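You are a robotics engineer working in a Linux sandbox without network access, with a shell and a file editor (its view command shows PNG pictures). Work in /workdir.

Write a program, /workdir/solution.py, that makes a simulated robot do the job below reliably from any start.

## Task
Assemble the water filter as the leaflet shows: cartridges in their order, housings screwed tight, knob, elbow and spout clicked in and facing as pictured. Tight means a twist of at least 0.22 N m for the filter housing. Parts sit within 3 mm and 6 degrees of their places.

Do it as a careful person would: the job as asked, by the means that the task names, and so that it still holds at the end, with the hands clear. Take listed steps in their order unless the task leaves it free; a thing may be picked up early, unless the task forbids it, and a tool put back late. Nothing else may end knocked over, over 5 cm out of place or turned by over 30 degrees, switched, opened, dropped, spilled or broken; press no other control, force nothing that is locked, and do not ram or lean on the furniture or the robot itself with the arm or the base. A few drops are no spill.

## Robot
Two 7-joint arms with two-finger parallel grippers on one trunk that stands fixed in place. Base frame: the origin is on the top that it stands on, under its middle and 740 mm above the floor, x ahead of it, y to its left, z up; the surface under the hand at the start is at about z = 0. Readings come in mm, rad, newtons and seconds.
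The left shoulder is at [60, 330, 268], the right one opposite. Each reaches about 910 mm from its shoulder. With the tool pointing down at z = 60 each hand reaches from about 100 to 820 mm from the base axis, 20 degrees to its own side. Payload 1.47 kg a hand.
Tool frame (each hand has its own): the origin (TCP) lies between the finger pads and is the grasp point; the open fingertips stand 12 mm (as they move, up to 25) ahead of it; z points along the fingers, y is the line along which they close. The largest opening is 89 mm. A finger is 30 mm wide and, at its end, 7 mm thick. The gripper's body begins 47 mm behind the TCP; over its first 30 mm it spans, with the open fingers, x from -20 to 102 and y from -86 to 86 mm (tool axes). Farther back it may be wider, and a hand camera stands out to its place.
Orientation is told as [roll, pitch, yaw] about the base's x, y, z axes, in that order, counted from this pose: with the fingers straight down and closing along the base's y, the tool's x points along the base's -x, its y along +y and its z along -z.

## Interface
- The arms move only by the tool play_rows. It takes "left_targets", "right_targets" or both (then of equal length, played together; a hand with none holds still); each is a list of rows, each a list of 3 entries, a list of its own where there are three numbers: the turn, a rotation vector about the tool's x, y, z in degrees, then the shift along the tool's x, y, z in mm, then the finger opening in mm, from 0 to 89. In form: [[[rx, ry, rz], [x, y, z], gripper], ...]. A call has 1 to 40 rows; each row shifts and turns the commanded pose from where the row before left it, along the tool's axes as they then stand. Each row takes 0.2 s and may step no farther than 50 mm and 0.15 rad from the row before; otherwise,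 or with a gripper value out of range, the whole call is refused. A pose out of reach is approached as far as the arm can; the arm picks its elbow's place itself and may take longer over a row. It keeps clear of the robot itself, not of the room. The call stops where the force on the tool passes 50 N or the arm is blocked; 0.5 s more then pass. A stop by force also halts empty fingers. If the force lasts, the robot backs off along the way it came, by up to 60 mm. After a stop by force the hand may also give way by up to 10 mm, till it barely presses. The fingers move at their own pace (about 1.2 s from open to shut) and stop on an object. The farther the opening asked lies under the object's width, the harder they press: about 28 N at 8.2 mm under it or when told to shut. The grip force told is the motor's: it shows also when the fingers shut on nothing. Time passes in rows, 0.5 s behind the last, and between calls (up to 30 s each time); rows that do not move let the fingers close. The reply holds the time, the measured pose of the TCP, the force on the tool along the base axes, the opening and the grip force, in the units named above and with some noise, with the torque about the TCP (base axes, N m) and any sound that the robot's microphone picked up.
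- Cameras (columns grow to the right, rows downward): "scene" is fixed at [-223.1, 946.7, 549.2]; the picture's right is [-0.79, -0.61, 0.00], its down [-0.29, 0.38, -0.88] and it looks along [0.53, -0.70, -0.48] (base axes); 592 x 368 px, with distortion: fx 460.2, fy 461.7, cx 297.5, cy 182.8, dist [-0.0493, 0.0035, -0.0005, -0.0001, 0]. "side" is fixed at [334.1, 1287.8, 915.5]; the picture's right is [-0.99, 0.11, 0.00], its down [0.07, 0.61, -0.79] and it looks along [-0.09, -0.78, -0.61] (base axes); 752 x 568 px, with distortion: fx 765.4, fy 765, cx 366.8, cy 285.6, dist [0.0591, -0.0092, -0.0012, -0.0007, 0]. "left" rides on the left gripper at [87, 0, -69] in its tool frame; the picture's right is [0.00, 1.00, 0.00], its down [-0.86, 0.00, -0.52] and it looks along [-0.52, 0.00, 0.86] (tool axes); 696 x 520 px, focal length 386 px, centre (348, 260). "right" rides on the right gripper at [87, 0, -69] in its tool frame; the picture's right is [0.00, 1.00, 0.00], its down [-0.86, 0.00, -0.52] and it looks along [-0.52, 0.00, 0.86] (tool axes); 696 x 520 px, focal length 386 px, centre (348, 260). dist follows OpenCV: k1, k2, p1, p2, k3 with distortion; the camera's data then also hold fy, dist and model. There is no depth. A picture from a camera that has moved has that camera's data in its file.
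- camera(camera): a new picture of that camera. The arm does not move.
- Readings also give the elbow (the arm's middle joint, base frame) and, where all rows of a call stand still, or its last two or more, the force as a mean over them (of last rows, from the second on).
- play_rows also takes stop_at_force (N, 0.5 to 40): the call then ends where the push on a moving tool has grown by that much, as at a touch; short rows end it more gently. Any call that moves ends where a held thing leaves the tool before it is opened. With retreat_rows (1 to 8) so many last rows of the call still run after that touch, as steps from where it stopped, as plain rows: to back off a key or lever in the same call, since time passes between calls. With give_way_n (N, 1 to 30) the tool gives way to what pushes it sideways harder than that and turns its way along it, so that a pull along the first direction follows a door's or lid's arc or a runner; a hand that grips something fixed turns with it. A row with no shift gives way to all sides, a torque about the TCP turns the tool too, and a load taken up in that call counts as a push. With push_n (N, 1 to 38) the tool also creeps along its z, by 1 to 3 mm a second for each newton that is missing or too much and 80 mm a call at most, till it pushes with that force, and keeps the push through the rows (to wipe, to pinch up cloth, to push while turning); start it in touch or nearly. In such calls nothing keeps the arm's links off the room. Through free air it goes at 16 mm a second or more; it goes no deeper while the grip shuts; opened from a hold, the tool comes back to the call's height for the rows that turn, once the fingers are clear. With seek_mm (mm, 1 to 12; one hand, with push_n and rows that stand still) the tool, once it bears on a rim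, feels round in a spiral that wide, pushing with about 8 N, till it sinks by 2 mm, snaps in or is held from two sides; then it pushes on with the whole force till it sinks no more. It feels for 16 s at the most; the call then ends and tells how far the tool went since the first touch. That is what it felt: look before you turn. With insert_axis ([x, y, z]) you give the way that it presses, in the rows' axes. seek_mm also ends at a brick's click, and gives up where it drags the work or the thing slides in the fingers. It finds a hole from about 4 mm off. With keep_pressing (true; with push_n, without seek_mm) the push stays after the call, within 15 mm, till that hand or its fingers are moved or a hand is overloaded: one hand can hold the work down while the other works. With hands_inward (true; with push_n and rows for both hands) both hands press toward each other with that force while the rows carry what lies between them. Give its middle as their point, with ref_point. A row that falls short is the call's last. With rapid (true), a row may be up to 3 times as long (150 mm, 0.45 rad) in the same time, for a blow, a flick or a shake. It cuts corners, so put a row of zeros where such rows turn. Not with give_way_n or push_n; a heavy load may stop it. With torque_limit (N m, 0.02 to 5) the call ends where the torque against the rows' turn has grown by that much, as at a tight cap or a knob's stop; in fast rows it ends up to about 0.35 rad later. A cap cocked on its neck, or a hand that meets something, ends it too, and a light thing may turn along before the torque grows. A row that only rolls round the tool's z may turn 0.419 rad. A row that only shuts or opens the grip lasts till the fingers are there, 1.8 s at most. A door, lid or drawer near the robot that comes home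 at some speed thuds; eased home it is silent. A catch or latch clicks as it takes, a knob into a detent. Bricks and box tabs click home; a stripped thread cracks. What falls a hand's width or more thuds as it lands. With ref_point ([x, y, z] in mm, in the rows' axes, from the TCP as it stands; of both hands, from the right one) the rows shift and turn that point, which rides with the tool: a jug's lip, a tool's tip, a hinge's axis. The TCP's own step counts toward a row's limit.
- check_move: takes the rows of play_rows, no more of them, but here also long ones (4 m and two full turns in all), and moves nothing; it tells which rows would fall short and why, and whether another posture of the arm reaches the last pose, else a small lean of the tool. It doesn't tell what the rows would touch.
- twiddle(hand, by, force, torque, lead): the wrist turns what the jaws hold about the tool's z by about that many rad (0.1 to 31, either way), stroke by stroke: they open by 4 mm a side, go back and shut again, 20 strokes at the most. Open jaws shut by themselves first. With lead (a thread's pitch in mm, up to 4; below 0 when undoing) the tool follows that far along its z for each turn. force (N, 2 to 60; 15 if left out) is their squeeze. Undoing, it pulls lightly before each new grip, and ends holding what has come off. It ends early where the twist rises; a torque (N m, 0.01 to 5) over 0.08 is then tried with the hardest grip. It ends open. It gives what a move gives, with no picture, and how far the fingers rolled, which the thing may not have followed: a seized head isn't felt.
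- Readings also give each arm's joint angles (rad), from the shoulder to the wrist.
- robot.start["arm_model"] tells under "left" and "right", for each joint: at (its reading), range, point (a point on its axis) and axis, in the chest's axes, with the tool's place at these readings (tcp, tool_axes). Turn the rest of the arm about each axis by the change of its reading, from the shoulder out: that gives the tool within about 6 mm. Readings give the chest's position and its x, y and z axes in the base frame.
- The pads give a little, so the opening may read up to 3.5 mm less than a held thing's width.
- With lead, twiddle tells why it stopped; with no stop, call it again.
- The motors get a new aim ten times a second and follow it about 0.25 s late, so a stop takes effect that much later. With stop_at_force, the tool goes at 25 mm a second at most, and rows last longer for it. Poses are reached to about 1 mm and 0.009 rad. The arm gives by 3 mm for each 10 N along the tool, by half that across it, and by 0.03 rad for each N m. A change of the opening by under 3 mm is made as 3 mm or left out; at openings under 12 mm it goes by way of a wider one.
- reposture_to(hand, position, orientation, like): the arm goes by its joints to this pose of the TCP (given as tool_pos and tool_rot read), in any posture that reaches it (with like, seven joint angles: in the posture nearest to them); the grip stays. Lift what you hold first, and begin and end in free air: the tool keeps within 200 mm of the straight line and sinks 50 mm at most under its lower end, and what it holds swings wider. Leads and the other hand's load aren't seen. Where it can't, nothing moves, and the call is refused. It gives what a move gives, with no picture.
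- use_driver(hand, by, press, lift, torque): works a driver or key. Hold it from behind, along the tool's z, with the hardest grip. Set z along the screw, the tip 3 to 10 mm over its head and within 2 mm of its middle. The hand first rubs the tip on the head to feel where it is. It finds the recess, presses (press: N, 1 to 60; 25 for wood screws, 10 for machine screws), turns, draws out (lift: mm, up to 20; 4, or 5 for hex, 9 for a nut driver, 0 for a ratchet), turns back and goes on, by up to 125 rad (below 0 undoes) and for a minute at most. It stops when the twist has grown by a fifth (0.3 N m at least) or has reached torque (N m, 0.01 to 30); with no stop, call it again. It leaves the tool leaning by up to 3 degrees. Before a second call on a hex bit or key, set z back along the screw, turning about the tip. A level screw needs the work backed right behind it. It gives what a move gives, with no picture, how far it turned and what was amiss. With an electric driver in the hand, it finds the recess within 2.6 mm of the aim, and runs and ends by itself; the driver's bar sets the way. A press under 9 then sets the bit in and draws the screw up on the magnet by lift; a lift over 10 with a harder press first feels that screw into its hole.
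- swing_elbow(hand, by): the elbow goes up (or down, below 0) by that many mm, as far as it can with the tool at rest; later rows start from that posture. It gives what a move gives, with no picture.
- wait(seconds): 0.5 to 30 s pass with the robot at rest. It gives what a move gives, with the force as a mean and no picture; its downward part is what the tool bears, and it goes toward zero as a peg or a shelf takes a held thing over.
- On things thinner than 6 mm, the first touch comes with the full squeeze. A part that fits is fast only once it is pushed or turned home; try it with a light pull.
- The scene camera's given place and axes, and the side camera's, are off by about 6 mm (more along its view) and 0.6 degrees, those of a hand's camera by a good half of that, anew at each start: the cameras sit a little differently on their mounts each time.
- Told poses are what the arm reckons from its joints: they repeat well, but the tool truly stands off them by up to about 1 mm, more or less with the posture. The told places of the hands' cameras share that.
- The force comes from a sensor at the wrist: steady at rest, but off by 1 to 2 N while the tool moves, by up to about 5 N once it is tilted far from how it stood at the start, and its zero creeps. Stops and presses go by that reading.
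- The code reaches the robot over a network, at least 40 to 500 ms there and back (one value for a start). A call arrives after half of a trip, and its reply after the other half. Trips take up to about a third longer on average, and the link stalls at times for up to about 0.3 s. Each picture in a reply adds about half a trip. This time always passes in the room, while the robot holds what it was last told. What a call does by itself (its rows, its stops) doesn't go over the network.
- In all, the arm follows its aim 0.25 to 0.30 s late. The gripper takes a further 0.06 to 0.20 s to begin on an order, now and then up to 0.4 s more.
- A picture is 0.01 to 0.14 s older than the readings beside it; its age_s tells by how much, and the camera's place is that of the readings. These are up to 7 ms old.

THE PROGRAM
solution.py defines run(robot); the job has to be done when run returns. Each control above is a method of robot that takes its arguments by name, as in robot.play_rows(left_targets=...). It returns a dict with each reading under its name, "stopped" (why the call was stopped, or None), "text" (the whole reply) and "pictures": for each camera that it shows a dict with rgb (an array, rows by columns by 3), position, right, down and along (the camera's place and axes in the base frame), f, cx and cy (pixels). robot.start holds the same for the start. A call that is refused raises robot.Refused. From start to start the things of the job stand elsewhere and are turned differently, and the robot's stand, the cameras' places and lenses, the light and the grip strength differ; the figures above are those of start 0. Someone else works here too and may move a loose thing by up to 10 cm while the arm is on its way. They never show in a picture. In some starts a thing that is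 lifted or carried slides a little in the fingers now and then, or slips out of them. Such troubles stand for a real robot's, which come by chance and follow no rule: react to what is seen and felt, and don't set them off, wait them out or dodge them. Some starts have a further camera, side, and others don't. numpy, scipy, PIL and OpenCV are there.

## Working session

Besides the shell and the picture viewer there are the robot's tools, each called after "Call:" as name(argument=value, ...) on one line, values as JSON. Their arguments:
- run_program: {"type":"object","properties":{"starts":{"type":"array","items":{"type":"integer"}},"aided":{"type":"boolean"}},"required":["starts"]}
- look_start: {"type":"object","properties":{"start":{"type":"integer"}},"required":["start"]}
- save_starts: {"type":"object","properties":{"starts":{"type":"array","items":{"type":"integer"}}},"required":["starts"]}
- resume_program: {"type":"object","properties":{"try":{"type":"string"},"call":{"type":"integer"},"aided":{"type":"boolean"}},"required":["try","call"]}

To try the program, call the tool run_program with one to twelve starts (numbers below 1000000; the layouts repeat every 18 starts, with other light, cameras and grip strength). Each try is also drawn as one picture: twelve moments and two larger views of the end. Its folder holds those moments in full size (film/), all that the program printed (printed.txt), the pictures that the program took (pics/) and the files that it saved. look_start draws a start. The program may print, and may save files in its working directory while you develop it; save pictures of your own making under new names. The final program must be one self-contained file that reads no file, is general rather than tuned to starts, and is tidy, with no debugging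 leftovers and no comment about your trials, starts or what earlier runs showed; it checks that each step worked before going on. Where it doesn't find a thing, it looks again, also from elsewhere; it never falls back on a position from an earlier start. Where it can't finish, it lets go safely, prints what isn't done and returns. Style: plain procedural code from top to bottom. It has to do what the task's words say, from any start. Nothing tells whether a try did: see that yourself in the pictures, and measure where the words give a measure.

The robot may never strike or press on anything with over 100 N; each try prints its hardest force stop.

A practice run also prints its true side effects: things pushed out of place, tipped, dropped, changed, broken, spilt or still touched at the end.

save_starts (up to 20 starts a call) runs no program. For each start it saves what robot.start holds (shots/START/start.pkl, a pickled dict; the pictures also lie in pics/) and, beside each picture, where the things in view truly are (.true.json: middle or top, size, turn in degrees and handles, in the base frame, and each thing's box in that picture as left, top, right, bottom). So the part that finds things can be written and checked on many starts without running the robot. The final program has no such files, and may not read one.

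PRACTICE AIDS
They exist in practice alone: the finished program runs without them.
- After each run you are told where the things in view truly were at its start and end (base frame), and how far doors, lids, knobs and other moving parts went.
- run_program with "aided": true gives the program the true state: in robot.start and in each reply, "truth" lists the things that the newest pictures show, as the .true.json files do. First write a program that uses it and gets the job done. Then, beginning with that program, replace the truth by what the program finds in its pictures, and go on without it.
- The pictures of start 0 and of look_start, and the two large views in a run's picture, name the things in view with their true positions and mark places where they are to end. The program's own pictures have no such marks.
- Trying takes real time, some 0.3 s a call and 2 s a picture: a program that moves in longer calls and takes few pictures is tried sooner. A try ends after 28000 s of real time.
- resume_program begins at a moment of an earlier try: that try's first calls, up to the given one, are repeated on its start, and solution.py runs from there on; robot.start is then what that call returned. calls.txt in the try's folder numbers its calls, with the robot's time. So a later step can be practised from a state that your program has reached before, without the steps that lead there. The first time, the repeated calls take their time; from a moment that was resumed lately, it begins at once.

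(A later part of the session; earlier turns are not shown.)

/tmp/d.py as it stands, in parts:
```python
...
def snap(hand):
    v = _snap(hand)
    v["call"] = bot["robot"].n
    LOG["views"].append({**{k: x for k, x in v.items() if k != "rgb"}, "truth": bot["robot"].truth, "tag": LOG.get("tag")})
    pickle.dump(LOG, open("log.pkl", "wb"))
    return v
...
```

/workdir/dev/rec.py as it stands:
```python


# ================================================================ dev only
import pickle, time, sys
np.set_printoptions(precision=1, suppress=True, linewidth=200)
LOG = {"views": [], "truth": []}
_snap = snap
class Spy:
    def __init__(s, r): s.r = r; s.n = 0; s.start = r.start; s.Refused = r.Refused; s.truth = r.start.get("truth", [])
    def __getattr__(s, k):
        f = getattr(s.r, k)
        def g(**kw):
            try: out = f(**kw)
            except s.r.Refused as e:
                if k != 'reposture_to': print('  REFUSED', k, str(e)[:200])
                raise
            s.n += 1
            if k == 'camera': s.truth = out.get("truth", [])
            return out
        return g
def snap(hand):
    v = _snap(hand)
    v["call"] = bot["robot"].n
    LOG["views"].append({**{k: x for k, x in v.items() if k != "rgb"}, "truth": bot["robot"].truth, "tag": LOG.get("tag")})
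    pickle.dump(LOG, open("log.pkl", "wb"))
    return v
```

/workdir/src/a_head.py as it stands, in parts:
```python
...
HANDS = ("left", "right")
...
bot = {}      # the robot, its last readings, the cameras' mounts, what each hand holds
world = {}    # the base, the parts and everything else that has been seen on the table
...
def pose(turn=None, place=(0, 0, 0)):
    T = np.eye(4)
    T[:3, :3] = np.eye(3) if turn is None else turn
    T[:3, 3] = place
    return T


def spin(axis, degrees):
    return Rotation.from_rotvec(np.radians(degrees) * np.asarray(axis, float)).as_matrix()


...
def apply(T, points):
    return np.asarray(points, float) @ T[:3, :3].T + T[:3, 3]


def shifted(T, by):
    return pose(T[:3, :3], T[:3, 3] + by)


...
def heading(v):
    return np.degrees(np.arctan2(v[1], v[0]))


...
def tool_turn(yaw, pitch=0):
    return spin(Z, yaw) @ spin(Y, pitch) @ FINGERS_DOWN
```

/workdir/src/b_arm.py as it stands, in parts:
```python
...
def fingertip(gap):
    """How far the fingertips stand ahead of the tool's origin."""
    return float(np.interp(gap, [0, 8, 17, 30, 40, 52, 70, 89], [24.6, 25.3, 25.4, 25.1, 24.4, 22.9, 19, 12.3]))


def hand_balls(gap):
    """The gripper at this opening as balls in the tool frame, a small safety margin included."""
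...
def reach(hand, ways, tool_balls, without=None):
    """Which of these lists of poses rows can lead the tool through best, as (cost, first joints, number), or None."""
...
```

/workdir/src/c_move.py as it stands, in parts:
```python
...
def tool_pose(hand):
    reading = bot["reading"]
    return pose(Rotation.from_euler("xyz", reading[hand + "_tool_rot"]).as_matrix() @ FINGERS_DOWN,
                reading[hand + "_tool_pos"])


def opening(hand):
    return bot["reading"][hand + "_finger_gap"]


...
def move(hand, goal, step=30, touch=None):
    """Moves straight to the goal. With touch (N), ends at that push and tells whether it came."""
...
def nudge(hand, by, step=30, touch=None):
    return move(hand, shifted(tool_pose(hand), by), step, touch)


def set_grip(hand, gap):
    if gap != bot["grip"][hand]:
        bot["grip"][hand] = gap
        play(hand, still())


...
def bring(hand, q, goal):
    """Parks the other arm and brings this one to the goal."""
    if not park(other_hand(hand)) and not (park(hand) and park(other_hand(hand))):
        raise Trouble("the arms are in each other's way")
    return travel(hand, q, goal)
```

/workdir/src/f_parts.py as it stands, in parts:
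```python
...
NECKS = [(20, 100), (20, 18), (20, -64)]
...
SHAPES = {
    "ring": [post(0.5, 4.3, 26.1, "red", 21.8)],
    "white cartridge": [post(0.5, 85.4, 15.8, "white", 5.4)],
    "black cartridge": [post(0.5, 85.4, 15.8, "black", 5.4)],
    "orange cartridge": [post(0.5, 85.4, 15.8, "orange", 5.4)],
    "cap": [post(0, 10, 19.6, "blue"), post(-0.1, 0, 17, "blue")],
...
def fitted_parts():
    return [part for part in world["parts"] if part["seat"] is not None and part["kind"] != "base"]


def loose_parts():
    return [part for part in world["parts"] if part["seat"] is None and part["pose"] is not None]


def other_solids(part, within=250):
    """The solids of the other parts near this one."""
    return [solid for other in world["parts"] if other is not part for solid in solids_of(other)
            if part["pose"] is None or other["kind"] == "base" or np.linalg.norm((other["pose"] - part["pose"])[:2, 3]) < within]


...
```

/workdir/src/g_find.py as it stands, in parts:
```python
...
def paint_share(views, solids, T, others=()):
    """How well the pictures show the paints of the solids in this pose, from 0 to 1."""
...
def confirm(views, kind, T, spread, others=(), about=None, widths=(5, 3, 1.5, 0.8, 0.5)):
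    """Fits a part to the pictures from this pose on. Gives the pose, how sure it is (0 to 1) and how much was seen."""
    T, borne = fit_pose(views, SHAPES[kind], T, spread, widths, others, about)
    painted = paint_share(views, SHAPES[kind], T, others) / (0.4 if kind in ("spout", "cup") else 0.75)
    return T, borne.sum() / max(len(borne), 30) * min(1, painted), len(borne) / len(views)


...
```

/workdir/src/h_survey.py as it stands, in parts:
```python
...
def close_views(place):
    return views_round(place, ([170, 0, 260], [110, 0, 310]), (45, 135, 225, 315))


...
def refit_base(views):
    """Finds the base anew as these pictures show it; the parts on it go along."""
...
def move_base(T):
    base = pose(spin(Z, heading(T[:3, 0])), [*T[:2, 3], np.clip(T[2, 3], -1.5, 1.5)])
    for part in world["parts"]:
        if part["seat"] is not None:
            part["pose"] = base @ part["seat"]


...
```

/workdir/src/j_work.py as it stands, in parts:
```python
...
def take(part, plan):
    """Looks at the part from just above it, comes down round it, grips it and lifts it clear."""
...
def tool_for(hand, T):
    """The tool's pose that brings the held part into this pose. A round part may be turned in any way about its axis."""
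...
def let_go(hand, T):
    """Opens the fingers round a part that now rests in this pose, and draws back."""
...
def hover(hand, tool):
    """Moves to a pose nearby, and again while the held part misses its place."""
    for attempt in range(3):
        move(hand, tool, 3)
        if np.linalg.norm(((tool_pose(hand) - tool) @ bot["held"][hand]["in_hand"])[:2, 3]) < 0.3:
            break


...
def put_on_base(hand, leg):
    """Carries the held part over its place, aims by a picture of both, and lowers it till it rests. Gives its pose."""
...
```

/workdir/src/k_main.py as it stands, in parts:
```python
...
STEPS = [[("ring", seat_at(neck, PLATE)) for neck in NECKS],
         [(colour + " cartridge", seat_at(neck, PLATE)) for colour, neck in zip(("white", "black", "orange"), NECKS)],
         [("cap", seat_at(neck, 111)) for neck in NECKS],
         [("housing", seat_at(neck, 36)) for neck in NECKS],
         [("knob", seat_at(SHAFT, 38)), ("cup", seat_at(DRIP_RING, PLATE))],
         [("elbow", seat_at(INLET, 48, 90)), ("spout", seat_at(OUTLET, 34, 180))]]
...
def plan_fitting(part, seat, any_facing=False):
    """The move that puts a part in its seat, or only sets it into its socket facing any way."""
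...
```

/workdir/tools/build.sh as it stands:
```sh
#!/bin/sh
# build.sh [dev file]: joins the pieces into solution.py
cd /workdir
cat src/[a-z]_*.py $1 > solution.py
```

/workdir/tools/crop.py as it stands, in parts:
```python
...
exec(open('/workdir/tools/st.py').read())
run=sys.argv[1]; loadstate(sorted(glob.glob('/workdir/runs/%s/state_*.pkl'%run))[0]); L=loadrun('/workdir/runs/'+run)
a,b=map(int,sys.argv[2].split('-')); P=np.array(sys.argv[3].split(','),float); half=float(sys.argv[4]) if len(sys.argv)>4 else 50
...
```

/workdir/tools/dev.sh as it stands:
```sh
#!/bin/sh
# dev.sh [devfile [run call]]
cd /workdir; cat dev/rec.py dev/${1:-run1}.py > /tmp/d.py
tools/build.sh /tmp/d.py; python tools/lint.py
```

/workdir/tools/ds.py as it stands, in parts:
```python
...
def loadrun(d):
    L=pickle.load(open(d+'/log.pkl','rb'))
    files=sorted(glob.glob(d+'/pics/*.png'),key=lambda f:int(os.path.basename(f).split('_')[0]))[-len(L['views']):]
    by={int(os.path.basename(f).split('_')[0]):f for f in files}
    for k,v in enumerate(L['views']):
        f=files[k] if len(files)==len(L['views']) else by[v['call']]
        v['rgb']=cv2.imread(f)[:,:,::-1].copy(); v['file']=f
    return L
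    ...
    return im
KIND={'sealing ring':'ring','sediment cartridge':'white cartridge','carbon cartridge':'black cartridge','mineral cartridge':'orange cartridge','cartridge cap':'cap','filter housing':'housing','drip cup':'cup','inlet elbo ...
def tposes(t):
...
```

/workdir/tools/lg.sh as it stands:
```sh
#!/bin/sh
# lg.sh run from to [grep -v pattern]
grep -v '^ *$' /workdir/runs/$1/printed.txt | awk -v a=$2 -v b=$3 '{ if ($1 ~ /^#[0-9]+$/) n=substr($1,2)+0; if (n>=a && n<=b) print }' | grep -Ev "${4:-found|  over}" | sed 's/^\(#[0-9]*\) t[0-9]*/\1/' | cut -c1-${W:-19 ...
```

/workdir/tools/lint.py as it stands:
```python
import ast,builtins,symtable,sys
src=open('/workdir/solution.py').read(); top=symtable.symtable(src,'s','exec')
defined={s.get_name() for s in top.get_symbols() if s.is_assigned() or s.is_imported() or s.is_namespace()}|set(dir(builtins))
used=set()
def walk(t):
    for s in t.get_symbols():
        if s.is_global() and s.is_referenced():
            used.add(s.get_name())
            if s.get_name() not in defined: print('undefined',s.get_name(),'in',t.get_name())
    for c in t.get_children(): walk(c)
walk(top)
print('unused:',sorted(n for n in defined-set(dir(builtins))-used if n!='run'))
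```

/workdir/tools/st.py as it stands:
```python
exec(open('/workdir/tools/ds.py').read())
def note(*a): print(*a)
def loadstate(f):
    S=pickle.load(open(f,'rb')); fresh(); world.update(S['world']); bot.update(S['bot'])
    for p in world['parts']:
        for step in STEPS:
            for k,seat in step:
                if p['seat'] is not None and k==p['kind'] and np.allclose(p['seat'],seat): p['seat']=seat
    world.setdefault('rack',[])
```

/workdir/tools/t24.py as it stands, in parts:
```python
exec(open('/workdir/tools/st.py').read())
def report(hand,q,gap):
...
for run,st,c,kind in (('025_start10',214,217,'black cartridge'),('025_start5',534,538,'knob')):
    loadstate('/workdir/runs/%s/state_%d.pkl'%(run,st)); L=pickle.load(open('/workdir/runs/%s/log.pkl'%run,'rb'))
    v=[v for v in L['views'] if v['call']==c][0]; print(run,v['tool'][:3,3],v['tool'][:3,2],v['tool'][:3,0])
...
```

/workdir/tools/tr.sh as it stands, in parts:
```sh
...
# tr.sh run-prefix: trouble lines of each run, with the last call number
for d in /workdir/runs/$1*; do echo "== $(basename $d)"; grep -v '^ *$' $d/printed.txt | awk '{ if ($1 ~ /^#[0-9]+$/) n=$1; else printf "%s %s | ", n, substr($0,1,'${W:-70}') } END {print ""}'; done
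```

```bash
cd /workdir && cat > tools/t25.py <<'EOF'
exec(open('/workdir/tools/st.py').read())
import re
def note(*a): pass
for d in sorted(glob.glob('/workdir/runs/025_*')):
    L=loadrun(d); states=sorted(int(re.findall(r'state_(\d+)',f)[0]) for f in glob.glob(d+'/state_*.pkl'))
    V=L['views']; ins=[v for v in V if v['tag']=='inspect']
    if not ins: continue
    views=ins[:4]; s=[k for k in states if k>views[0]['call']]
    if not s: continue
    loadstate(d+'/state_%d.pkl'%s[0])
    for p in world['parts']:
        if p['kind']=='ring':
            k=np.argmin([np.linalg.norm(apply(world['base']['pose'],[*n,32])-p['pose'][:3,3]) for n in NECKS]); p['seat']=STEPS[0][k][1]
    move_base(world['base']['pose'])
    for p in world['parts']:
        if p['kind']!='ring': continue
        T=p['pose']; tr=min([t for v in views for t in v['truth'] if t['name']=='sealing ring'],key=lambda t:np.linalg.norm(np.subtract(t['centre'][:2],T[:2,3])))
        out=[]
        for spread in ([1,1,2,2,2,4],[0.7,0.7,0.2,0.5,0.5,1],[0.5,0.5,0.1,0.2,0.2,1]):
          for w in ((3,1.5,.8,.5),(1.5,.8,.5)):
            fit,sure,_=confirm(views,'ring',T,spread,other_solids(p),widths=w)
            out.append('%.2f z%+.1f'%(sure,fit[2,3]-T[2,3]))
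        print(os.path.basename(d),'true z',tr['centre'][2],'tilt',tr.get('tilt'),' | '.join(out), ' single', ['%.2f'%confirm([v],'ring',T,[0.5,0.5,0.1,0.2,0.2,1],other_solids(p),widths=(1.5,.8,.5))[1] for v in views])
EOF
python tools/t25.py
```

```text
025_start0 true z 34.0 tilt 0 0.86 z-2.8 | 0.80 z-0.7 | 0.76 z-0.0 | 0.76 z-0.0 | 0.72 z-0.0 | 0.74 z-0.0  single ['0.82', '0.83', '0.73', '0.77']
025_start0 true z 43.0 tilt 20 0.37 z+2.0 | 0.36 z+0.4 | 0.38 z+0.0 | 0.38 z+0.0 | 0.39 z+0.0 | 0.37 z+0.0  single ['0.75', '0.27', '0.19', '0.32']
025_start0 true z 34.0 tilt 0 0.84 z-0.9 | 0.77 z-0.7 | 0.77 z-0.1 | 0.76 z-0.0 | 0.73 z-0.0 | 0.72 z-0.0  single ['0.39', '0.59', '0.34', '0.54']
025_start1 true z 34.0 tilt 0 0.80 z-0.9 | 0.82 z-0.7 | 0.74 z-0.0 | 0.74 z-0.0 | 0.70 z-0.0 | 0.70 z-0.0  single ['0.55', '0.97', '0.62', '0.74']
025_start1 true z 34.0 tilt 0 0.77 z-2.4 | 0.76 z-1.4 | 0.71 z-0.0 | 0.71 z-0.0 | 0.72 z-0.0 | 0.72 z-0.0  single ['0.74', '0.46', '0.55', '0.71']
025_start1 true z 34.0 tilt 0 0.86 z-0.9 | 0.86 z-0.9 | 0.76 z-0.0 | 0.78 z-0.0 | 0.76 z-0.0 | 0.75 z-0.0  single ['0.86', '0.77', '0.94', '0.44']
025_start10 true z 34.0 tilt 0 0.79 z-1.7 | 0.79 z-1.6 | 0.70 z-0.1 | 0.65 z-0.1 | 0.64 z-0.0 | 0.62 z-0.0  single ['0.79', '0.73', '0.47', '0.49']
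025_start10 true z 34.0 tilt 0 0.69 z-1.9 | 0.68 z-1.9 | 0.55 z-0.0 | 0.54 z-0.0 | 0.50 z-0.0 | 0.50 z-0.0  single ['0.34', '0.56', '0.32', '0.48']
025_start10 true z 34.0 tilt 0 0.79 z-2.0 | 0.77 z-1.9 | 0.57 z-0.0 | 0.55 z-0.0 | 0.54 z-0.0 | 0.53 z-0.0  single ['0.37', '0.57', '0.50', '0.67']
025_start11 true z 34.0 tilt 0 0.83 z-3.3 | 0.83 z-1.8 | 0.77 z-0.1 | 0.77 z-0.1 | 0.74 z-0.0 | 0.76 z-0.0  single ['0.53', '0.58', '0.71', '0.76']
025_start11 true z 34.0 tilt 0 0.85 z-1.1 | 0.83 z-1.1 | 0.80 z-0.1 | 0.79 z-0.1 | 0.78 z-0.0 | 0.78 z-0.0  single ['0.51', '0.80', '0.78', '0.57']
025_start11 true z 34.0 tilt 0 0.74 z-0.5 | 0.68 z-3.1 | 0.73 z-0.0 | 0.73 z-0.0 | 0.64 z-0.0 | 0.31 z-0.0  single ['0.16', '0.16', '0.45', '0.57']
025_start12 true z 34.0 tilt 0 0.78 z-1.7 | 0.77 z-1.6 | 0.62 z-0.1 | 0.62 z-0.1 | 0.61 z-0.0 | 0.60 z-0.0  single ['0.74', '0.68', '0.34', '0.62']
025_start12 true z 34.0 tilt 0 0.74 z-1.8 | 0.70 z-1.8 | 0.64 z-0.0 | 0.64 z-0.0 | 0.63 z-0.0 | 0.63 z-0.0  single ['0.81', '0.85', '0.58', '0.60']
025_start12 true z 34.0 tilt 0 0.67 z-1.7 | 0.68 z-1.7 | 0.62 z-0.0 | 0.61 z-0.0 | 0.53 z-0.0 | 0.56 z-0.0  single ['0.65', '0.53', '0.34', '0.41']
025_start2 true z 34.0 tilt 0 0.83 z-3.0 | 0.80 z-1.1 | 0.79 z-0.0 | 0.77 z-0.0 | 0.75 z-0.0 | 0.76 z-0.0  single ['0.60', '0.73', '0.82', '0.54']
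025_start2 true z 34.0 tilt 0 0.81 z-0.3 | 0.82 z-0.3 | 0.82 z-0.0 | 0.82 z-0.0 | 0.81 z-0.0 | 0.80 z-0.0  single ['0.83', '0.73', '0.65', '0.31']
025_start2 true z 34.0 tilt 0 0.84 z-1.1 | 0.86 z-0.7 | 0.81 z-0.0 | 0.81 z-0.0 | 0.84 z-0.0 | 0.83 z-0.0  single ['0.51', '0.74', '0.67', '0.91']
025_start3 true z 34.0 tilt 0 0.73 z-2.6 | 0.80 z-1.6 | 0.65 z-0.1 | 0.66 z-0.1 | 0.64 z-0.0 | 0.64 z-0.0  single ['0.86', '0.60', '0.55', '0.55']
025_start3 true z 34.0 tilt 0 0.76 z-0.9 | 0.77 z-0.9 | 0.74 z-0.1 | 0.76 z-0.1 | 0.73 z-0.0 | 0.74 z-0.0  single ['0.52', '0.63', '0.55', '0.54']
025_start3 true z 34.0 tilt 0 0.75 z-2.6 | 0.71 z-1.0 | 0.62 z-0.0 | 0.61 z-0.0 | 0.59 z-0.0 | 0.59 z-0.0  single ['0.43', '0.83', '0.54', '0.61']
025_start4 true z 34.0 tilt 0 0.81 z-2.6 | 0.80 z-0.8 | 0.76 z-0.1 | 0.76 z-0.1 | 0.72 z-0.0 | 0.71 z-0.0  single ['0.85', '0.51', '0.45', '0.72']
025_start4 true z 34.0 tilt 0 0.84 z-2.2 | 0.84 z-2.0 | 0.68 z-0.0 | 0.67 z-0.0 | 0.67 z-0.0 | 0.69 z-0.0  single ['0.69', '0.55', '0.40', '0.79']
025_start4 true z 34.0 tilt 0 0.82 z-2.3 | 0.82 z-1.4 | 0.77 z-0.1 | 0.79 z-0.0 | 0.73 z-0.0 | 0.79 z-0.0  single ['0.84', '0.80', '0.71', '0.84']
025_start5 true z 34.0 tilt 0 0.78 z-0.8 | 0.77 z-0.8 | 0.74 z-0.1 | 0.75 z-0.1 | 0.75 z-0.0 | 0.76 z-0.0  single ['0.76', '0.70', '0.21', '0.83']
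025_start5 true z 34.0 tilt 0 0.81 z-2.9 | 0.82 z-1.5 | 0.74 z-0.1 | 0.73 z-0.1 | 0.73 z-0.0 | 0.73 z-0.0  single ['0.75', '0.76', '0.51', '0.84']
025_start5 true z 34.0 tilt 0 0.87 z-2.7 | 0.77 z-1.8 | 0.73 z-0.0 | 0.43 z-0.0 | 0.51 z+0.0 | 0.37 z-0.0  single ['0.30', '0.28', '0.57', '0.53']
025_start7 true z 34.0 tilt 0 0.79 z-2.8 | 0.81 z-1.1 | 0.70 z-0.0 | 0.71 z-0.0 | 0.72 z-0.0 | 0.72 z-0.0  single ['0.60', '0.96', '0.62', '0.86']
025_start7 true z 34.0 tilt 0 0.88 z-2.6 | 0.90 z-1.9 | 0.73 z-0.0 | 0.73 z-0.0 | 0.72 z-0.0 | 0.72 z-0.0  single ['0.75', '0.72', '0.78', '0.79']
025_start7 true z 34.0 tilt 0 0.80 z-2.5 | 0.86 z-0.8 | 0.80 z-0.1 | 0.81 z-0.1 | 0.83 z-0.0 | 0.82 z-0.0  single ['0.97', '0.76', '0.81', '0.78']
025_start8 true z 34.0 tilt 0 0.78 z-2.5 | 0.78 z-2.5 | 0.60 z-0.0 | 0.61 z-0.0 | 0.60 z-0.0 | 0.60 z-0.0  single ['0.66', '0.59', '0.65', '0.64']
025_start8 true z 34.0 tilt 0 0.72 z-2.5 | 0.73 z-2.5 | 0.47 z-0.0 | 0.47 z-0.0 | 0.48 z-0.0 | 0.40 z-0.0  single ['0.19', '0.38', '0.56', '0.60']
025_start8 true z 34.0 tilt 0 0.86 z-2.3 | 0.86 z-2.3 | 0.64 z-0.1 | 0.63 z-0.1 | 0.56 z-0.0 | 0.56 z-0.0  single ['0.40', '0.49', '0.64', '0.72']
```

```bash
cd /workdir && cat > tools/t26.py <<'EOF'
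exec(open('/workdir/tools/st.py').read())
import re
def note(*a): pass
def hung(T): return [T@pose(spin(Z,y))@pose(None,[0,0,0])@pose(spin(Y,-19),[-24,0,0])@pose(None,[25,0,0]) for y in range(0,360,30)]
for d in sorted(glob.glob('/workdir/runs/025_*')):
    L=loadrun(d); states=sorted(int(re.findall(r'state_(\d+)',f)[0]) for f in glob.glob(d+'/state_*.pkl'))
    V=L['views']; ins=[v for v in V if v['tag']=='inspect']
    if not ins: continue
    views=ins[:4]; s=[k for k in states if k>views[0]['call']]
    if not s: continue
    calls=[int(c) for c in re.findall(r'^#(\d+) t\d+ seated\? ring 1 ',open(d+'/printed.txt').read(),re.M)][:3]
    loadstate(d+'/state_%d.pkl'%s[0])
    for p in world['parts']:
        if p['kind']=='ring':
            k=np.argmin([np.linalg.norm(apply(world['base']['pose'],[*n,32])-p['pose'][:3,3]) for n in NECKS]); p['seat']=STEPS[0][k][1]
    move_base(world['base']['pose'])
    for k,(_,seat) in enumerate(STEPS[0]):
        p=[p for p in world['parts'] if p['seat'] is seat][0]
        refit_base(views)
        T=p['pose']; tr=min([t for v in views for t in v['truth'] if t['name']=='sealing ring'],key=lambda t:np.linalg.norm(np.subtract(t['centre'][:2],T[:2,3])))
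        def sc(vs):
            T=p['pose']; o=other_solids(p)
            return '%.2f/%.2f'%(paint_share(vs,SHAPES['ring'],T,o),max(paint_share(vs,SHAPES['ring'],H,o) for H in hung(T)))
        a=sc(views); b=[sc([v]) for v in views]
        one=[v for v in V if v['call']==calls[k]]; refit_base(one)
        print(os.path.basename(d),'z',tr['centre'][2],'multi',a,'single',*b,'own',sc(one))
EOF
python tools/t26.py
```

```text
025_start0 z 43.0 multi 0.53/0.87 single 0.86/0.95 0.41/0.83 0.32/0.91 0.52/0.87 own 0.85/0.87
025_start0 z 34.0 multi 0.69/0.35 single 0.72/0.44 0.63/0.46 0.61/0.47 0.80/0.42 own 0.74/0.48
025_start0 z 34.0 multi 0.78/0.35 single 0.83/0.54 0.75/0.45 0.78/0.50 0.77/0.42 own 0.67/0.52
025_start1 z 34.0 multi 0.80/0.39 single 0.82/0.44 0.84/0.58 0.76/0.43 0.79/0.47 own 0.80/0.47
025_start1 z 34.0 multi 0.71/0.32 single 0.58/0.42 0.77/0.50 0.81/0.50 0.68/0.46 own 0.72/0.47
025_start1 z 34.0 multi 0.74/0.35 single 0.76/0.47 0.83/0.42 0.75/0.52 0.60/0.47 own 0.75/0.54
025_start10 z 34.0 multi 0.77/0.33 single 0.70/0.41 0.87/0.53 0.74/0.41 0.78/0.48 own 0.74/0.43
025_start10 z 34.0 multi 0.59/0.31 single 0.57/0.42 0.72/0.48 0.46/0.43 0.63/0.40 own 0.69/0.48
025_start10 z 34.0 multi 0.56/0.28 single 0.49/0.35 0.78/0.38 0.56/0.43 0.43/0.35 own 0.53/0.40
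025_start11 z 34.0 multi 0.54/0.31 single 0.38/0.46 0.57/0.42 0.60/0.51 0.62/0.39 own 0.64/0.54
025_start11 z 34.0 multi 0.64/0.32 single 0.55/0.41 0.70/0.50 0.65/0.48 0.66/0.42 own 0.68/0.49
025_start11 z 34.0 multi 0.71/0.35 single 0.71/0.39 0.78/0.49 0.77/0.53 0.59/0.40 own 0.72/0.55
025_start12 z 34.0 multi 0.72/0.34 single 0.81/0.43 0.75/0.50 0.62/0.48 0.70/0.41 own 0.69/0.47
025_start12 z 34.0 multi 0.66/0.30 single 0.63/0.39 0.77/0.49 0.61/0.39 0.63/0.43 own 0.75/0.47
025_start12 z 34.0 multi 0.66/0.31 single 0.66/0.39 0.81/0.44 0.72/0.45 0.42/0.34 own 0.57/0.42
025_start2 z 34.0 multi 0.71/0.38 single 0.65/0.48 0.72/0.54 0.80/0.50 0.68/0.47 own 0.73/0.52
025_start2 z 34.0 multi 0.71/0.34 single 0.70/0.44 0.70/0.46 0.67/0.51 0.80/0.43 own 0.78/0.46
025_start2 z 34.0 multi 0.67/0.35 single 0.72/0.44 0.76/0.47 0.63/0.53 0.54/0.44 own 0.70/0.59
025_start3 z 34.0 multi 0.65/0.33 single 0.59/0.46 0.73/0.50 0.65/0.46 0.64/0.43 own 0.63/0.47
025_start3 z 34.0 multi 0.68/0.30 single 0.64/0.41 0.69/0.50 0.74/0.46 0.66/0.33 own 0.86/0.43
025_start3 z 34.0 multi 0.59/0.33 single 0.59/0.42 0.82/0.43 0.56/0.42 0.41/0.39 own 0.58/0.48
025_start4 z 34.0 multi 0.80/0.34 single 0.70/0.44 0.84/0.54 0.84/0.47 0.85/0.46 own 0.91/0.45
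025_start4 z 34.0 multi 0.75/0.33 single 0.69/0.47 0.80/0.49 0.75/0.45 0.75/0.48 own 0.78/0.51
025_start4 z 34.0 multi 0.84/0.34 single 0.85/0.52 0.95/0.43 0.88/0.52 0.67/0.47 own 0.86/0.54
025_start5 z 34.0 multi 0.57/0.33 single 0.57/0.46 0.57/0.41 0.44/0.49 0.71/0.47 own 0.63/0.54
025_start5 z 34.0 multi 0.77/0.36 single 0.74/0.50 0.89/0.52 0.61/0.46 0.85/0.50 own 0.75/0.60
025_start5 z 34.0 multi 0.67/0.34 single 0.65/0.40 0.81/0.41 0.52/0.44 0.70/0.48 own 0.55/0.53
025_start7 z 34.0 multi 0.88/0.39 single 0.83/0.52 0.92/0.57 0.87/0.54 0.90/0.50 own 0.81/0.54
025_start7 z 34.0 multi 0.75/0.34 single 0.88/0.45 0.68/0.52 0.65/0.47 0.81/0.49 own 0.73/0.53
025_start7 z 34.0 multi 0.80/0.37 single 0.79/0.53 0.85/0.52 0.78/0.52 0.78/0.50 own 0.85/0.54
025_start8 z 34.0 multi 0.57/0.32 single 0.39/0.50 0.71/0.48 0.60/0.50 0.57/0.39 own 0.52/0.48
025_start8 z 34.0 multi 0.67/0.30 single 0.53/0.43 0.81/0.51 0.75/0.46 0.58/0.45 own 0.66/0.52
025_start8 z 34.0 multi 0.72/0.34 single 0.76/0.53 0.71/0.44 0.69/0.52 0.71/0.41 own 0.70/0.40
```

```bash
cd /workdir && tools/lg.sh 025_start0 80 125 'found'; cat dev/x1.py; ls runs/025_start0
```

```text
#83 look_again ring 0.98 [-0.4 0.4 0.2] 0.32
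#87 grip ring 8.80 [-0.8 -1.0 -0.1]
#92 in hand ring 0.77 0.77 [-0.4 -0.4 -0.2] [0.3 0.1 -0.2]
#92 aim ring [0.1 0.2 0.1] [0.3 -0.2 -0.3]
#95 in hand ring 0.74 0.74 [-0.0 0.3 0.1] [-0.0 0.1 -0.0]
#95 aim ring [-0.4 0.2 -0.1] [-0.4 0.0 -0.3]
#98   over [0.3 -0.2 -0.3]
#99   felt 0 [0.0 0.0 0.0] -2.13 [1.6 -0.1 -2.1]
#105 seated? ring 1 0.49 [-0.2 0.1 0.1] 0.08 0
#105 == MOVE ring left seat 5.82 lean 0>0 [170.6 473.3 13.8] -> [265.2 213.1 51.2]
#108 look_again ring 0.95 [0.1 0.3 0.2] 0.29
#112 grip ring 10.00 [0.1 0.4 -0.4]
#116 in hand ring 0.79 0.79 [0.3 -0.2 -0.0] [0.2 -0.1 0.1]
#116 aim ring [-0.2 -0.3 0.0] [-0.2 -0.6 -0.5]
#119 in hand ring 0.76 0.76 [-0.1 0.2 0.1] [0.0 0.0 -0.0]
#119 aim ring [0.1 -0.1 0.0] [-0.0 -0.3 -0.4]
#124   over [0.6 -0.5 -0.3]
#125   felt 0 [0.0 0.0 0.0] -0.91 [-0.0 0.3 -0.9]
exec(open('/workdir/dev/run1.py').read())
_play = play
def play(hand, rows, **o):
    q0 = joints(hand); ok = _play(hand, rows, **o)
    if "out of reach" in bot["reading"]["text"]:
        print([l for l in bot["reading"]["text"].split("\n") if "reach" in l], q0, joints(hand), tool_pose(hand)[:3, 3])
        print(bot["robot"].check_move(**{hand + "_targets": [[[float(v) for v in t], [float(v) for v in s], 50] for t, s in rows[-3:]]})["text"][:700])
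    return ok
MOST_TROUBLES = 0
INSPECT = False
calls.txt
film
film.png
log.pkl
pics
printed.txt
solution.py
state_105.pkl
state_131.pkl
state_185.pkl
state_221.pkl
state_78.pkl
```

```bash
cd /workdir && cat > dev/x2.py <<'EOF'
exec(open('/workdir/dev/run1.py').read())
def hung_poses(T):
    return [T @ pose(spin(Z, yaw)) @ pose(spin(Y, -19), -24 * X) @ pose(None, 25 * X) for yaw in range(0, 360, 15)]
def truth(name):
    for t in bot["robot"].truth:
        if t["name"] == name: print("   truth", t["centre"], t.get("tilt"), t.get("yaw"))
def assemble():
    part = [p for p in fitted_parts()][0]; seat = part["seat"]
    for attempt in range(3):
        views = close_views(part["pose"][:3, 3]); refit_base(views); T = world["base"]["pose"] @ seat
        sc = [paint_share(views, SHAPES["ring"], P, other_solids(part)) for P in [T] + hung_poses(T)]
        note("shares", np.array(sc) * 10); truth("sealing ring")
        if np.argmax(sc) == 0: break
        H = ([T] + hung_poses(T))[np.argmax(sc)]
        tools = [pose(tool_turn(heading(H[:3, 0]) + 90 + 180 * k), T[:3, 3] + (5 + fingertip(44)) * Z) for k in range(2)]
        for hand in HANDS:
            f = reach(hand, [[shifted(t, 110 * Z), t] for t in tools], hand_balls(45), part)
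            if f: break
        tool = tools[f[2]]
        bring(hand, f[1], shifted(tool, 110 * Z)); set_grip(hand, 45); refit_base([snap(hand)])
        tool = pose(tool[:3, :3], (world["base"]["pose"] @ seat)[:3, 3] + (5 + fingertip(44)) * Z)
        move(hand, shifted(tool, 22 * Z)); move(hand, shifted(tool, 22 * Z))
        for force in (4, 8, 12, 18):
            t = move(hand, tool, 1.5, touch=force)
            note("press", force, t, (tool_pose(hand) - tool)[:3, 3], np.array(bot["reading"][hand + "_ft_force"]), opening(hand)); snap(hand); truth("sealing ring")
            if not t: break
        set_grip(hand, 55); nudge(hand, 110 * Z)
INSPECT = False
EOF
tools/dev.sh x2
```

```text
undefined note in survey
undefined note in look_again
undefined note in twist
undefined note in take
undefined note in measure_load
undefined note in put_down
undefined note in feel_in
undefined note in put_on_base
undefined note in cartridge_top
undefined note in click_in
undefined note in is_seated
undefined note in assemble
unused: ['INSPECT', 'Spy', 'sys', 'time']
```

Call:
resume_program(try="025_start0", call=105, aided=true)

```text
start 0: the program ran to its end; ended at 202 s after 14 calls; force stops 0; side effects: none; picture: runs/027_start0/film.png
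truly, at the start (base frame, mm): filter base middle [245.0, 195.0, 29.0], turned -90.0 degrees; sealing ring middle [87.0, 475.0, 13.0], turned 89.0 degrees; sediment cartridge middle [324.0, 412.0, 43.0], turned 39.0 degrees; cartridge cap middle [412.0, 353.0, 6.0], turned 79.0 degrees; sealing ring middle [170.0, 474.0, 13.0], turned 89.0 degrees; carbon cartridge middle [420.0, 601.0, 43.0], turned -13.0 degrees; cartridge cap middle [135.0, 229.0, 6.0], turned -2.0 degrees; sealing ring middle [253.0, 473.0, 13.0], turned 89.0 degrees; mineral cartridge middle [16.0, 472.0, 43.0], turned 65.0 degrees; cartridge cap middle [387.0, 287.0, 6.0], turned -178.0 degrees; drip cup middle [366.0, 12.0, 10.0], turned 165.0 degrees; filter housing middle [416.0, 147.0, 26.0], turned 124.0 degrees; filter housing middle [488.0, -121.0, 26.0], turned -112.0 degrees; filter housing middle [71.0, -108.0, 26.0], turned -42.0 degrees; filter spout middle [327.0, -146.0, 88.0], turned -94.0 degrees; inlet elbow middle [353.0, 134.0, 8.0], turned 112.0 degrees
truly, at the end (base frame, mm): filter base middle [245.0, 195.0, 29.0], turned -90.0 degrees; sealing ring middle [87.0, 475.0, 13.0], turned 89.0 degrees; sediment cartridge middle [324.0, 412.0, 43.0], turned 39.0 degrees; cartridge cap middle [412.0, 353.0, 6.0], turned 79.0 degrees; sealing ring middle [170.0, 474.0, 13.0], turned 89.0 degrees; carbon cartridge middle [420.0, 601.0, 43.0], turned -13.0 degrees; cartridge cap middle [135.0, 229.0, 6.0], turned -2.0 degrees; sealing ring middle [264.0, 295.0, 34.0], turned 46.0 degrees; mineral cartridge middle [16.0, 472.0, 43.0], turned 65.0 degrees; cartridge cap middle [387.0, 287.0, 6.0], turned -178.0 degrees; drip cup middle [366.0, 12.0, 10.0], turned 165.0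 degrees; filter housing middle [416.0, 147.0, 26.0], turned 124.0 degrees; filter housing middle [488.0, -121.0, 26.0], turned -112.0 degrees; filter housing middle [71.0, -108.0, 26.0], turned -42.0 degrees; filter spout middle [327.0, -146.0, 88.0], turned -94.0 degrees; inlet elbow middle [353.0, 134.0, 8.0], turned 112.0 degrees
```

```bash
cd /workdir && grep -v '^ *$' runs/027_start0/printed.txt
```

```text
resuming /workdir/runs/021_start0/state_105.pkl 0
#118 t199 shares [8.0 3.0 3.1 3.0 3.4 3.1 2.8 3.1 3.1 3.3 3.3 3.2 2.9 3.2 3.1 3.2 3.7 3.4 3.2 3.2 3.4 3.3 3.4 2.9 3.1]
   truth [87.0, 475.0, 13.0] 0 89.0
   truth [170.0, 474.0, 13.0] 0 89.0
   truth [264.0, 295.0, 34.0] 0 46.0
Not in place: ring, ring, white cartridge, black cartridge, orange cartridge, cap, cap, cap, housing, housing, housing, knob, cup, elbow, spout
#119 t202 END
```

```bash
cd /workdir && cat > dev/x2.py <<'EOF'
exec(open('/workdir/dev/run1.py').read())
def hung_poses(T):
    return [T @ pose(spin(Z, yaw)) @ pose(spin(Y, -19), -24 * X) @ pose(None, 25 * X) for yaw in range(0, 360, 15)]
def truth(name, near):
    for t in bot["robot"].truth:
        if t["name"] == name and np.linalg.norm(np.subtract(t["centre"], near)[:2]) < 40: print("   truth", t["centre"], t.get("tilt"), t.get("yaw"))
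def fix(part, seat):
    for attempt in range(3):
        views = close_views(part["pose"][:3, 3]); refit_base(views); T = world["base"]["pose"] @ seat
        sc = [paint_share(views, SHAPES["ring"], P, other_solids(part)) for P in [T] + hung_poses(T)]
        note("shares", np.array(sc) * 10); truth("sealing ring", T[:3, 3])
        if np.argmax(sc) == 0: break
        H = ([T] + hung_poses(T))[np.argmax(sc)]
        tools = [pose(tool_turn(heading(H[:3, 0]) + 90 + 180 * k), T[:3, 3] + (5 + fingertip(44)) * Z) for k in range(2)]
        for hand in HANDS:
            f = reach(hand, [[shifted(t, 110 * Z), t] for t in tools], hand_balls(45), part)
            if f: break
        tool = tools[f[2]]
        bring(hand, f[1], shifted(tool, 110 * Z)); set_grip(hand, 45); refit_base([snap(hand)])
        tool = pose(tool[:3, :3], (world["base"]["pose"] @ seat)[:3, 3] + (5 + fingertip(44)) * Z)
        move(hand, shifted(tool, 22 * Z)); move(hand, shifted(tool, 22 * Z))
        for force in (4, 8, 12, 18):
            t = move(hand, tool, 1.5, touch=force)
            note("press", force, t, (tool_pose(hand) - tool)[:3, 3], np.array(bot["reading"][hand + "_ft_force"]), opening(hand)); snap(hand); truth("sealing ring", T[:3, 3])
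            if not t: break
        set_grip(hand, 55); nudge(hand, 110 * Z)
def assemble():
    for (kind, seat), off in zip(STEPS[0][1:], ([0, 2.6], [3.5, 0])):
        plans = [(plan_fitting(p, seat), p) for p in loose_parts() if p["kind"] == "ring"]
        plan, part = [x for x in plans if x[0]][0]; hand = plan["hand"]
        take(part, plan); T = put_on_base(hand, plan["leave"])
        tool = tool_for(hand, T); tool[2, 3] = tool_pose(hand)[2, 3] + 0.7
        hover(hand, shifted(tool, tool[:3, :2] @ off)); note("released at", (tool_pose(hand) - tool)[:3, 3], tool[:3, 1])
        let_go(hand, T); part["seat"] = seat; part["pose"] = world["base"]["pose"] @ seat; set_grip(hand, 89); snap(hand); truth("sealing ring", T[:3, 3])
        fix(part, seat)
INSPECT = False
EOF
tools/dev.sh x2 >/dev/null
```

```text
(no output)
```

Call:
resume_program(try="025_start0", call=105, aided=true)

```text
start 0: the program ran to its end; ended at 325 s after 87 calls; force stops 0; side effects: none; picture: runs/028_start0/film.png
truly, at the start (base frame, mm): filter base middle [245.0, 195.0, 29.0], turned -90.0 degrees; sealing ring middle [87.0, 475.0, 13.0], turned 89.0 degrees; sediment cartridge middle [324.0, 412.0, 43.0], turned 39.0 degrees; cartridge cap middle [412.0, 353.0, 6.0], turned 79.0 degrees; sealing ring middle [170.0, 474.0, 13.0], turned 89.0 degrees; carbon cartridge middle [420.0, 601.0, 43.0], turned -13.0 degrees; cartridge cap middle [135.0, 229.0, 6.0], turned -2.0 degrees; sealing ring middle [253.0, 473.0, 13.0], turned 89.0 degrees; mineral cartridge middle [16.0, 472.0, 43.0], turned 65.0 degrees; cartridge cap middle [387.0, 287.0, 6.0], turned -178.0 degrees; drip cup middle [366.0, 12.0, 10.0], turned 165.0 degrees; filter housing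 middle [416.0, 147.0, 26.0], turned 124.0 degrees; filter housing middle [488.0, -121.0, 26.0], turned -112.0 degrees; filter housing middle [71.0, -108.0, 26.0], turned -42.0 degrees; filter spout middle [327.0, -146.0, 88.0], turned -94.0 degrees; inlet elbow middle [353.0, 134.0, 8.0], turned 112.0 degrees
truly, at the end (base frame, mm): filter base middle [245.0, 195.0, 29.0], turned -90.0 degrees; sealing ring middle [265.0, 129.0, 44.0], turned -107.0 degrees; sediment cartridge middle [324.0, 412.0, 43.0], turned 39.0 degrees; cartridge cap middle [412.0, 353.0, 6.0], turned 79.0 degrees; sealing ring middle [264.0, 214.0, 34.0], turned -3.0 degrees; carbon cartridge middle [420.0, 601.0, 43.0], turned -13.0 degrees; cartridge cap middle [135.0, 229.0, 6.0], turned -2.0 degrees; sealing ring middle [264.0, 295.0, 34.0], turned 46.0 degrees; mineral cartridge middle [16.0, 472.0, 43.0], turned 65.0 degrees; cartridge cap middle [387.0, 287.0, 6.0], turned -178.0 degrees; drip cup middle [366.0, 12.0, 10.0], turned 165.0 degrees; filter housing middle [416.0, 147.0, 26.0], turned 124.0 degrees; filter housing middle [488.0, -121.0, 26.0], turned -112.0 degrees; filter housing middle [71.0, -108.0, 26.0], turned -42.0 degrees; filter spout middle [327.0, -146.0, 88.0], turned -94.0 degrees; inlet elbow middle [353.0, 134.0, 8.0], turned 112.0 degrees
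```

```bash
cd /workdir && grep -v '^ *$' runs/028_start0/printed.txt
```

```text
resuming /workdir/runs/021_start0/state_105.pkl 0
#109 t186 look_again ring 0.95 [-0.0 -0.4 0.2] 0.28
#113 t198 grip ring 10.00 [0.1 0.2 -0.3]
#117 t204 in hand ring 0.78 0.78 [0.3 -0.1 -0.0] [0.1 -0.2 0.1]
#117 t204 aim ring [0.0 -0.2 0.0] [-0.1 -0.6 -0.3]
#120 t208 in hand ring 0.80 0.80 [-0.2 0.2 0.0] [0.0 -0.1 -0.1]
#120 t208 aim ring [0.0 -0.3 0.0] [-0.3 -0.4 -0.3]
#124 t214   over [-0.2 0.1 0.8]
#125 t216   felt 0 [0.0 0.0 0.0] -0.66 [0.0 0.2 -0.7]
#126 t217 released at [2.3 -1.4 -0.3] [0.9 -0.5 0.0]
   truth [264.0, 214.0, 34.0] 0 -3.0
#144 t245 shares [6.5 3.0 2.8 2.3 3.1 2.9 2.6 2.7 2.7 2.8 3.1 3.0 3.1 2.9 3.0 3.3 3.3 3.4 3.2 3.2 3.0 2.8 3.2 2.8 2.9]
   truth [264.0, 214.0, 34.0] 0 -3.0
#151 t256 look_again ring 0.95 [0.4 0.4 0.2] 0.26
#155 t268 grip ring 8.80 [0.7 -0.8 -0.5]
#163 t282 in hand ring 0.69 0.69 [-0.0 -0.3 -0.1] [-0.0 0.1 -0.0]
#163 t282 aim ring [-0.0 0.0 0.3] [-0.8 0.7 -0.3]
#166 t287 in hand ring 0.78 0.78 [-0.0 -0.3 -0.1] [0.1 0.2 -0.0]
#166 t287 aim ring [0.1 0.2 0.3] [-0.9 0.7 -0.3]
#169 t291   over [-0.1 0.0 -0.8]
#170 t293   felt 0 [0.0 0.0 0.0] -1.29 [0.1 -0.5 -1.3]
#173 t297 released at [2.2 -3.2 -0.8] [-0.9 -0.5 0.0]
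   truth [265.0, 129.0, 44.0] 22 -107.0
#191 t325 shares [3.7 3.7 4.2 4.7 5.7 7.2 7.5 8.1 8.0 7.3 6.3 5.8 5.0 4.6 4.1 3.5 3.8 3.4 3.3 2.8 2.5 2.7 3.0 2.8 3.4]
   truth [265.0, 129.0, 44.0] 22 -107.0
Traceback (most recent call last):
  File "<string>", line 50, in run
  File "solution.py", line 1893, in run
    assemble()
    ~~~~~~~~^^
  File "solution.py", line 1964, in assemble
    fix(part, seat)
    ~~~^^^^^^^^^^^^
  File "solution.py", line 1947, in fix
    tool = tools[f[2]]
                 ~^^^
TypeError: 'NoneType' object is not subscriptable
#191 t325 END
```

```bash
cd /workdir && sed -i 's/hand_balls(45), part)/hand_balls(52), part)/; s/(\[0, 2.6\], \[3.5, 0\])/([0, -3.4], [3.5, 0])/' dev/x2.py && tools/dev.sh x2 >/dev/null
```

```text
(no output)
```

Call:
resume_program(try="025_start0", call=105, aided=true)

```text
start 0: the program ran to its end; ended at 282 s after 59 calls; force stops 0; side effects: wf ring0 is still touched; picture: runs/029_start0/film.png
truly, at the start (base frame, mm): filter base middle [245.0, 195.0, 29.0], turned -90.0 degrees; sealing ring middle [87.0, 475.0, 13.0], turned 89.0 degrees; sediment cartridge middle [324.0, 412.0, 43.0], turned 39.0 degrees; cartridge cap middle [412.0, 353.0, 6.0], turned 79.0 degrees; sealing ring middle [170.0, 474.0, 13.0], turned 89.0 degrees; carbon cartridge middle [420.0, 601.0, 43.0], turned -13.0 degrees; cartridge cap middle [135.0, 229.0, 6.0], turned -2.0 degrees; sealing ring middle [253.0, 473.0, 13.0], turned 89.0 degrees; mineral cartridge middle [16.0, 472.0, 43.0], turned 65.0 degrees; cartridge cap middle [387.0, 287.0, 6.0], turned -178.0 degrees; drip cup middle [366.0, 12.0, 10.0], turned 165.0 degrees; filter housing middle [416.0, 147.0, 26.0], turned 124.0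 degrees; filter housing middle [488.0, -121.0, 26.0], turned -112.0 degrees; filter housing middle [71.0, -108.0, 26.0], turned -42.0 degrees; filter spout middle [327.0, -146.0, 88.0], turned -94.0 degrees; inlet elbow middle [353.0, 134.0, 8.0], turned 112.0 degrees
truly, at the end (base frame, mm): filter base middle [245.0, 195.0, 29.0], turned -90.0 degrees; sealing ring middle [260.0, 144.0, 118.0], turned -75.0 degrees; sediment cartridge middle [324.0, 412.0, 43.0], turned 39.0 degrees; cartridge cap middle [412.0, 353.0, 6.0], turned 79.0 degrees; sealing ring middle [266.0, 212.0, 34.0], turned -6.0 degrees; carbon cartridge middle [420.0, 601.0, 43.0], turned -13.0 degrees; cartridge cap middle [135.0, 229.0, 6.0], turned -2.0 degrees; sealing ring middle [264.0, 295.0, 34.0], turned 46.0 degrees; mineral cartridge middle [16.0, 472.0, 43.0], turned 65.0 degrees; cartridge cap middle [387.0, 287.0, 6.0], turned -178.0 degrees; drip cup middle [366.0, 12.0, 10.0], turned 165.0 degrees; filter housing middle [416.0, 147.0, 26.0], turned 124.0 degrees; filter housing middle [488.0, -121.0, 26.0], turned -112.0 degrees; filter housing middle [71.0, -108.0, 26.0], turned -42.0 degrees; filter spout middle [327.0, -146.0, 88.0], turned -94.0 degrees; inlet elbow middle [353.0, 134.0, 8.0], turned 112.0 degrees
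```

```bash
cd /workdir && grep -v '^ *$' runs/029_start0/printed.txt | grep -Ev 'in hand|aim|look_again'
```

```text
resuming /workdir/runs/021_start0/state_105.pkl 0
#113 t198 grip ring 10.00 [-0.8 0.8 -0.4]
#125 t215   over [-0.1 0.7 0.4]
#126 t217   felt 0 [0.0 0.0 0.0] 0.41 [-0.4 -0.0 0.4]
#127 t218 released at [-3.2 2.0 -0.7] [0.9 -0.5 0.0]
   truth [266.0, 212.0, 34.0] 0 -6.0
#145 t244 shares [7.1 2.8 3.1 3.4 3.6 3.9 3.7 3.4 3.5 3.0 2.9 3.2 2.8 3.0 3.2 2.9 3.6 3.5 2.9 3.1 3.1 2.7 3.0 2.8 3.1]
   truth [266.0, 212.0, 34.0] 0 -6.0
#156 t269 grip ring 8.80 [0.2 0.4 -0.5]
the ring slipped out of the left hand
Traceback (most recent call last):
  File "<string>", line 50, in run
  File "solution.py", line 1893, in run
    assemble()
    ~~~~~~~~^^
  File "solution.py", line 1959, in assemble
    plan, part = [x for x in plans if x[0]][0]; hand = plan["hand"]
                 ~~~~~~~~~~~~~~~~~~~~~~~~~~^^^
IndexError: list index out of range
#163 t282 END
```

```bash
cd /workdir && tail -22 runs/029_start0/calls.txt | cut -c1-220; ls runs/029_start0/pics runs/029_start0/film | tail -30; cat tools/pics.py
```

```text
142 241.5 s camera
143 243.3 s reposture_to
144 244.2 s play_rows
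145 244.5 s camera
146 246.6 s reposture_to
147 248.4 s reposture_to
148 250.8 s reposture_to
149 252.6 s reposture_to
150 255.0 s reposture_to
151 257.0 s play_rows
152 257.3 s camera
153 258.6 s play_rows
154 264.0 s play_rows
155 267.1 s play_rows
156 268.6 s play_rows
157 270.4 s play_rows
158 272.8 s play_rows
159 275.3 s reposture_to
160 276.8 s reposture_to
161 278.1 s reposture_to
162 279.7 s reposture_to
163 282.1 s reposture_to
04_215s.png
05_227s.png
06_227s.png
07_240s.png
08_255s.png
09_269s.png
10_269s.png
11_282s.png

runs/029_start0/pics:
131_left.json
131_left.png
135_left.json
135_left.png
145_left.json
145_left.png
148_left.json
148_left.png
163_left.json
163_left.png
166_left.json
166_left.png
169_left.json
169_left.png
173_left.json
173_left.png
176_left.json
176_left.png
184_left.json
184_left.png
# pics.py run call,call,... [cols] [scale]
import sys,glob,cv2,numpy as np,os
d='/workdir/runs/'+sys.argv[1]; fs={int(os.path.basename(f).split('_')[0]):f for f in glob.glob(d+'/pics/*.png')}
import pickle
L=pickle.load(open(d+'/log.pkl','rb')); files=[fs[k] for k in sorted(fs)][-len(L['views']):]
calls=[v['call'] for v in L['views']]
ims=[]
for c in map(int,sys.argv[2].split(',')):
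    k=max(i for i,x in enumerate(calls) if x<=c); im=cv2.imread(files[k]); im=(255*(im/255.)**0.75).astype(np.uint8)
    cv2.putText(im,str(calls[k]),(5,25),0,0.9,(0,255,255),2); ims.append(im)
cols=int(sys.argv[3]) if len(sys.argv)>3 else 3; sc=float(sys.argv[4]) if len(sys.argv)>4 else 0.65
ims+=[ims[0]*0]*(-len(ims)%cols)
S=np.vstack([np.hstack(ims[i:i+cols]) for i in range(0,len(ims),cols)])
cv2.imwrite('/workdir/view/a.png',cv2.resize(S,None,fx=sc,fy=sc,interpolation=cv2.INTER_AREA))
```

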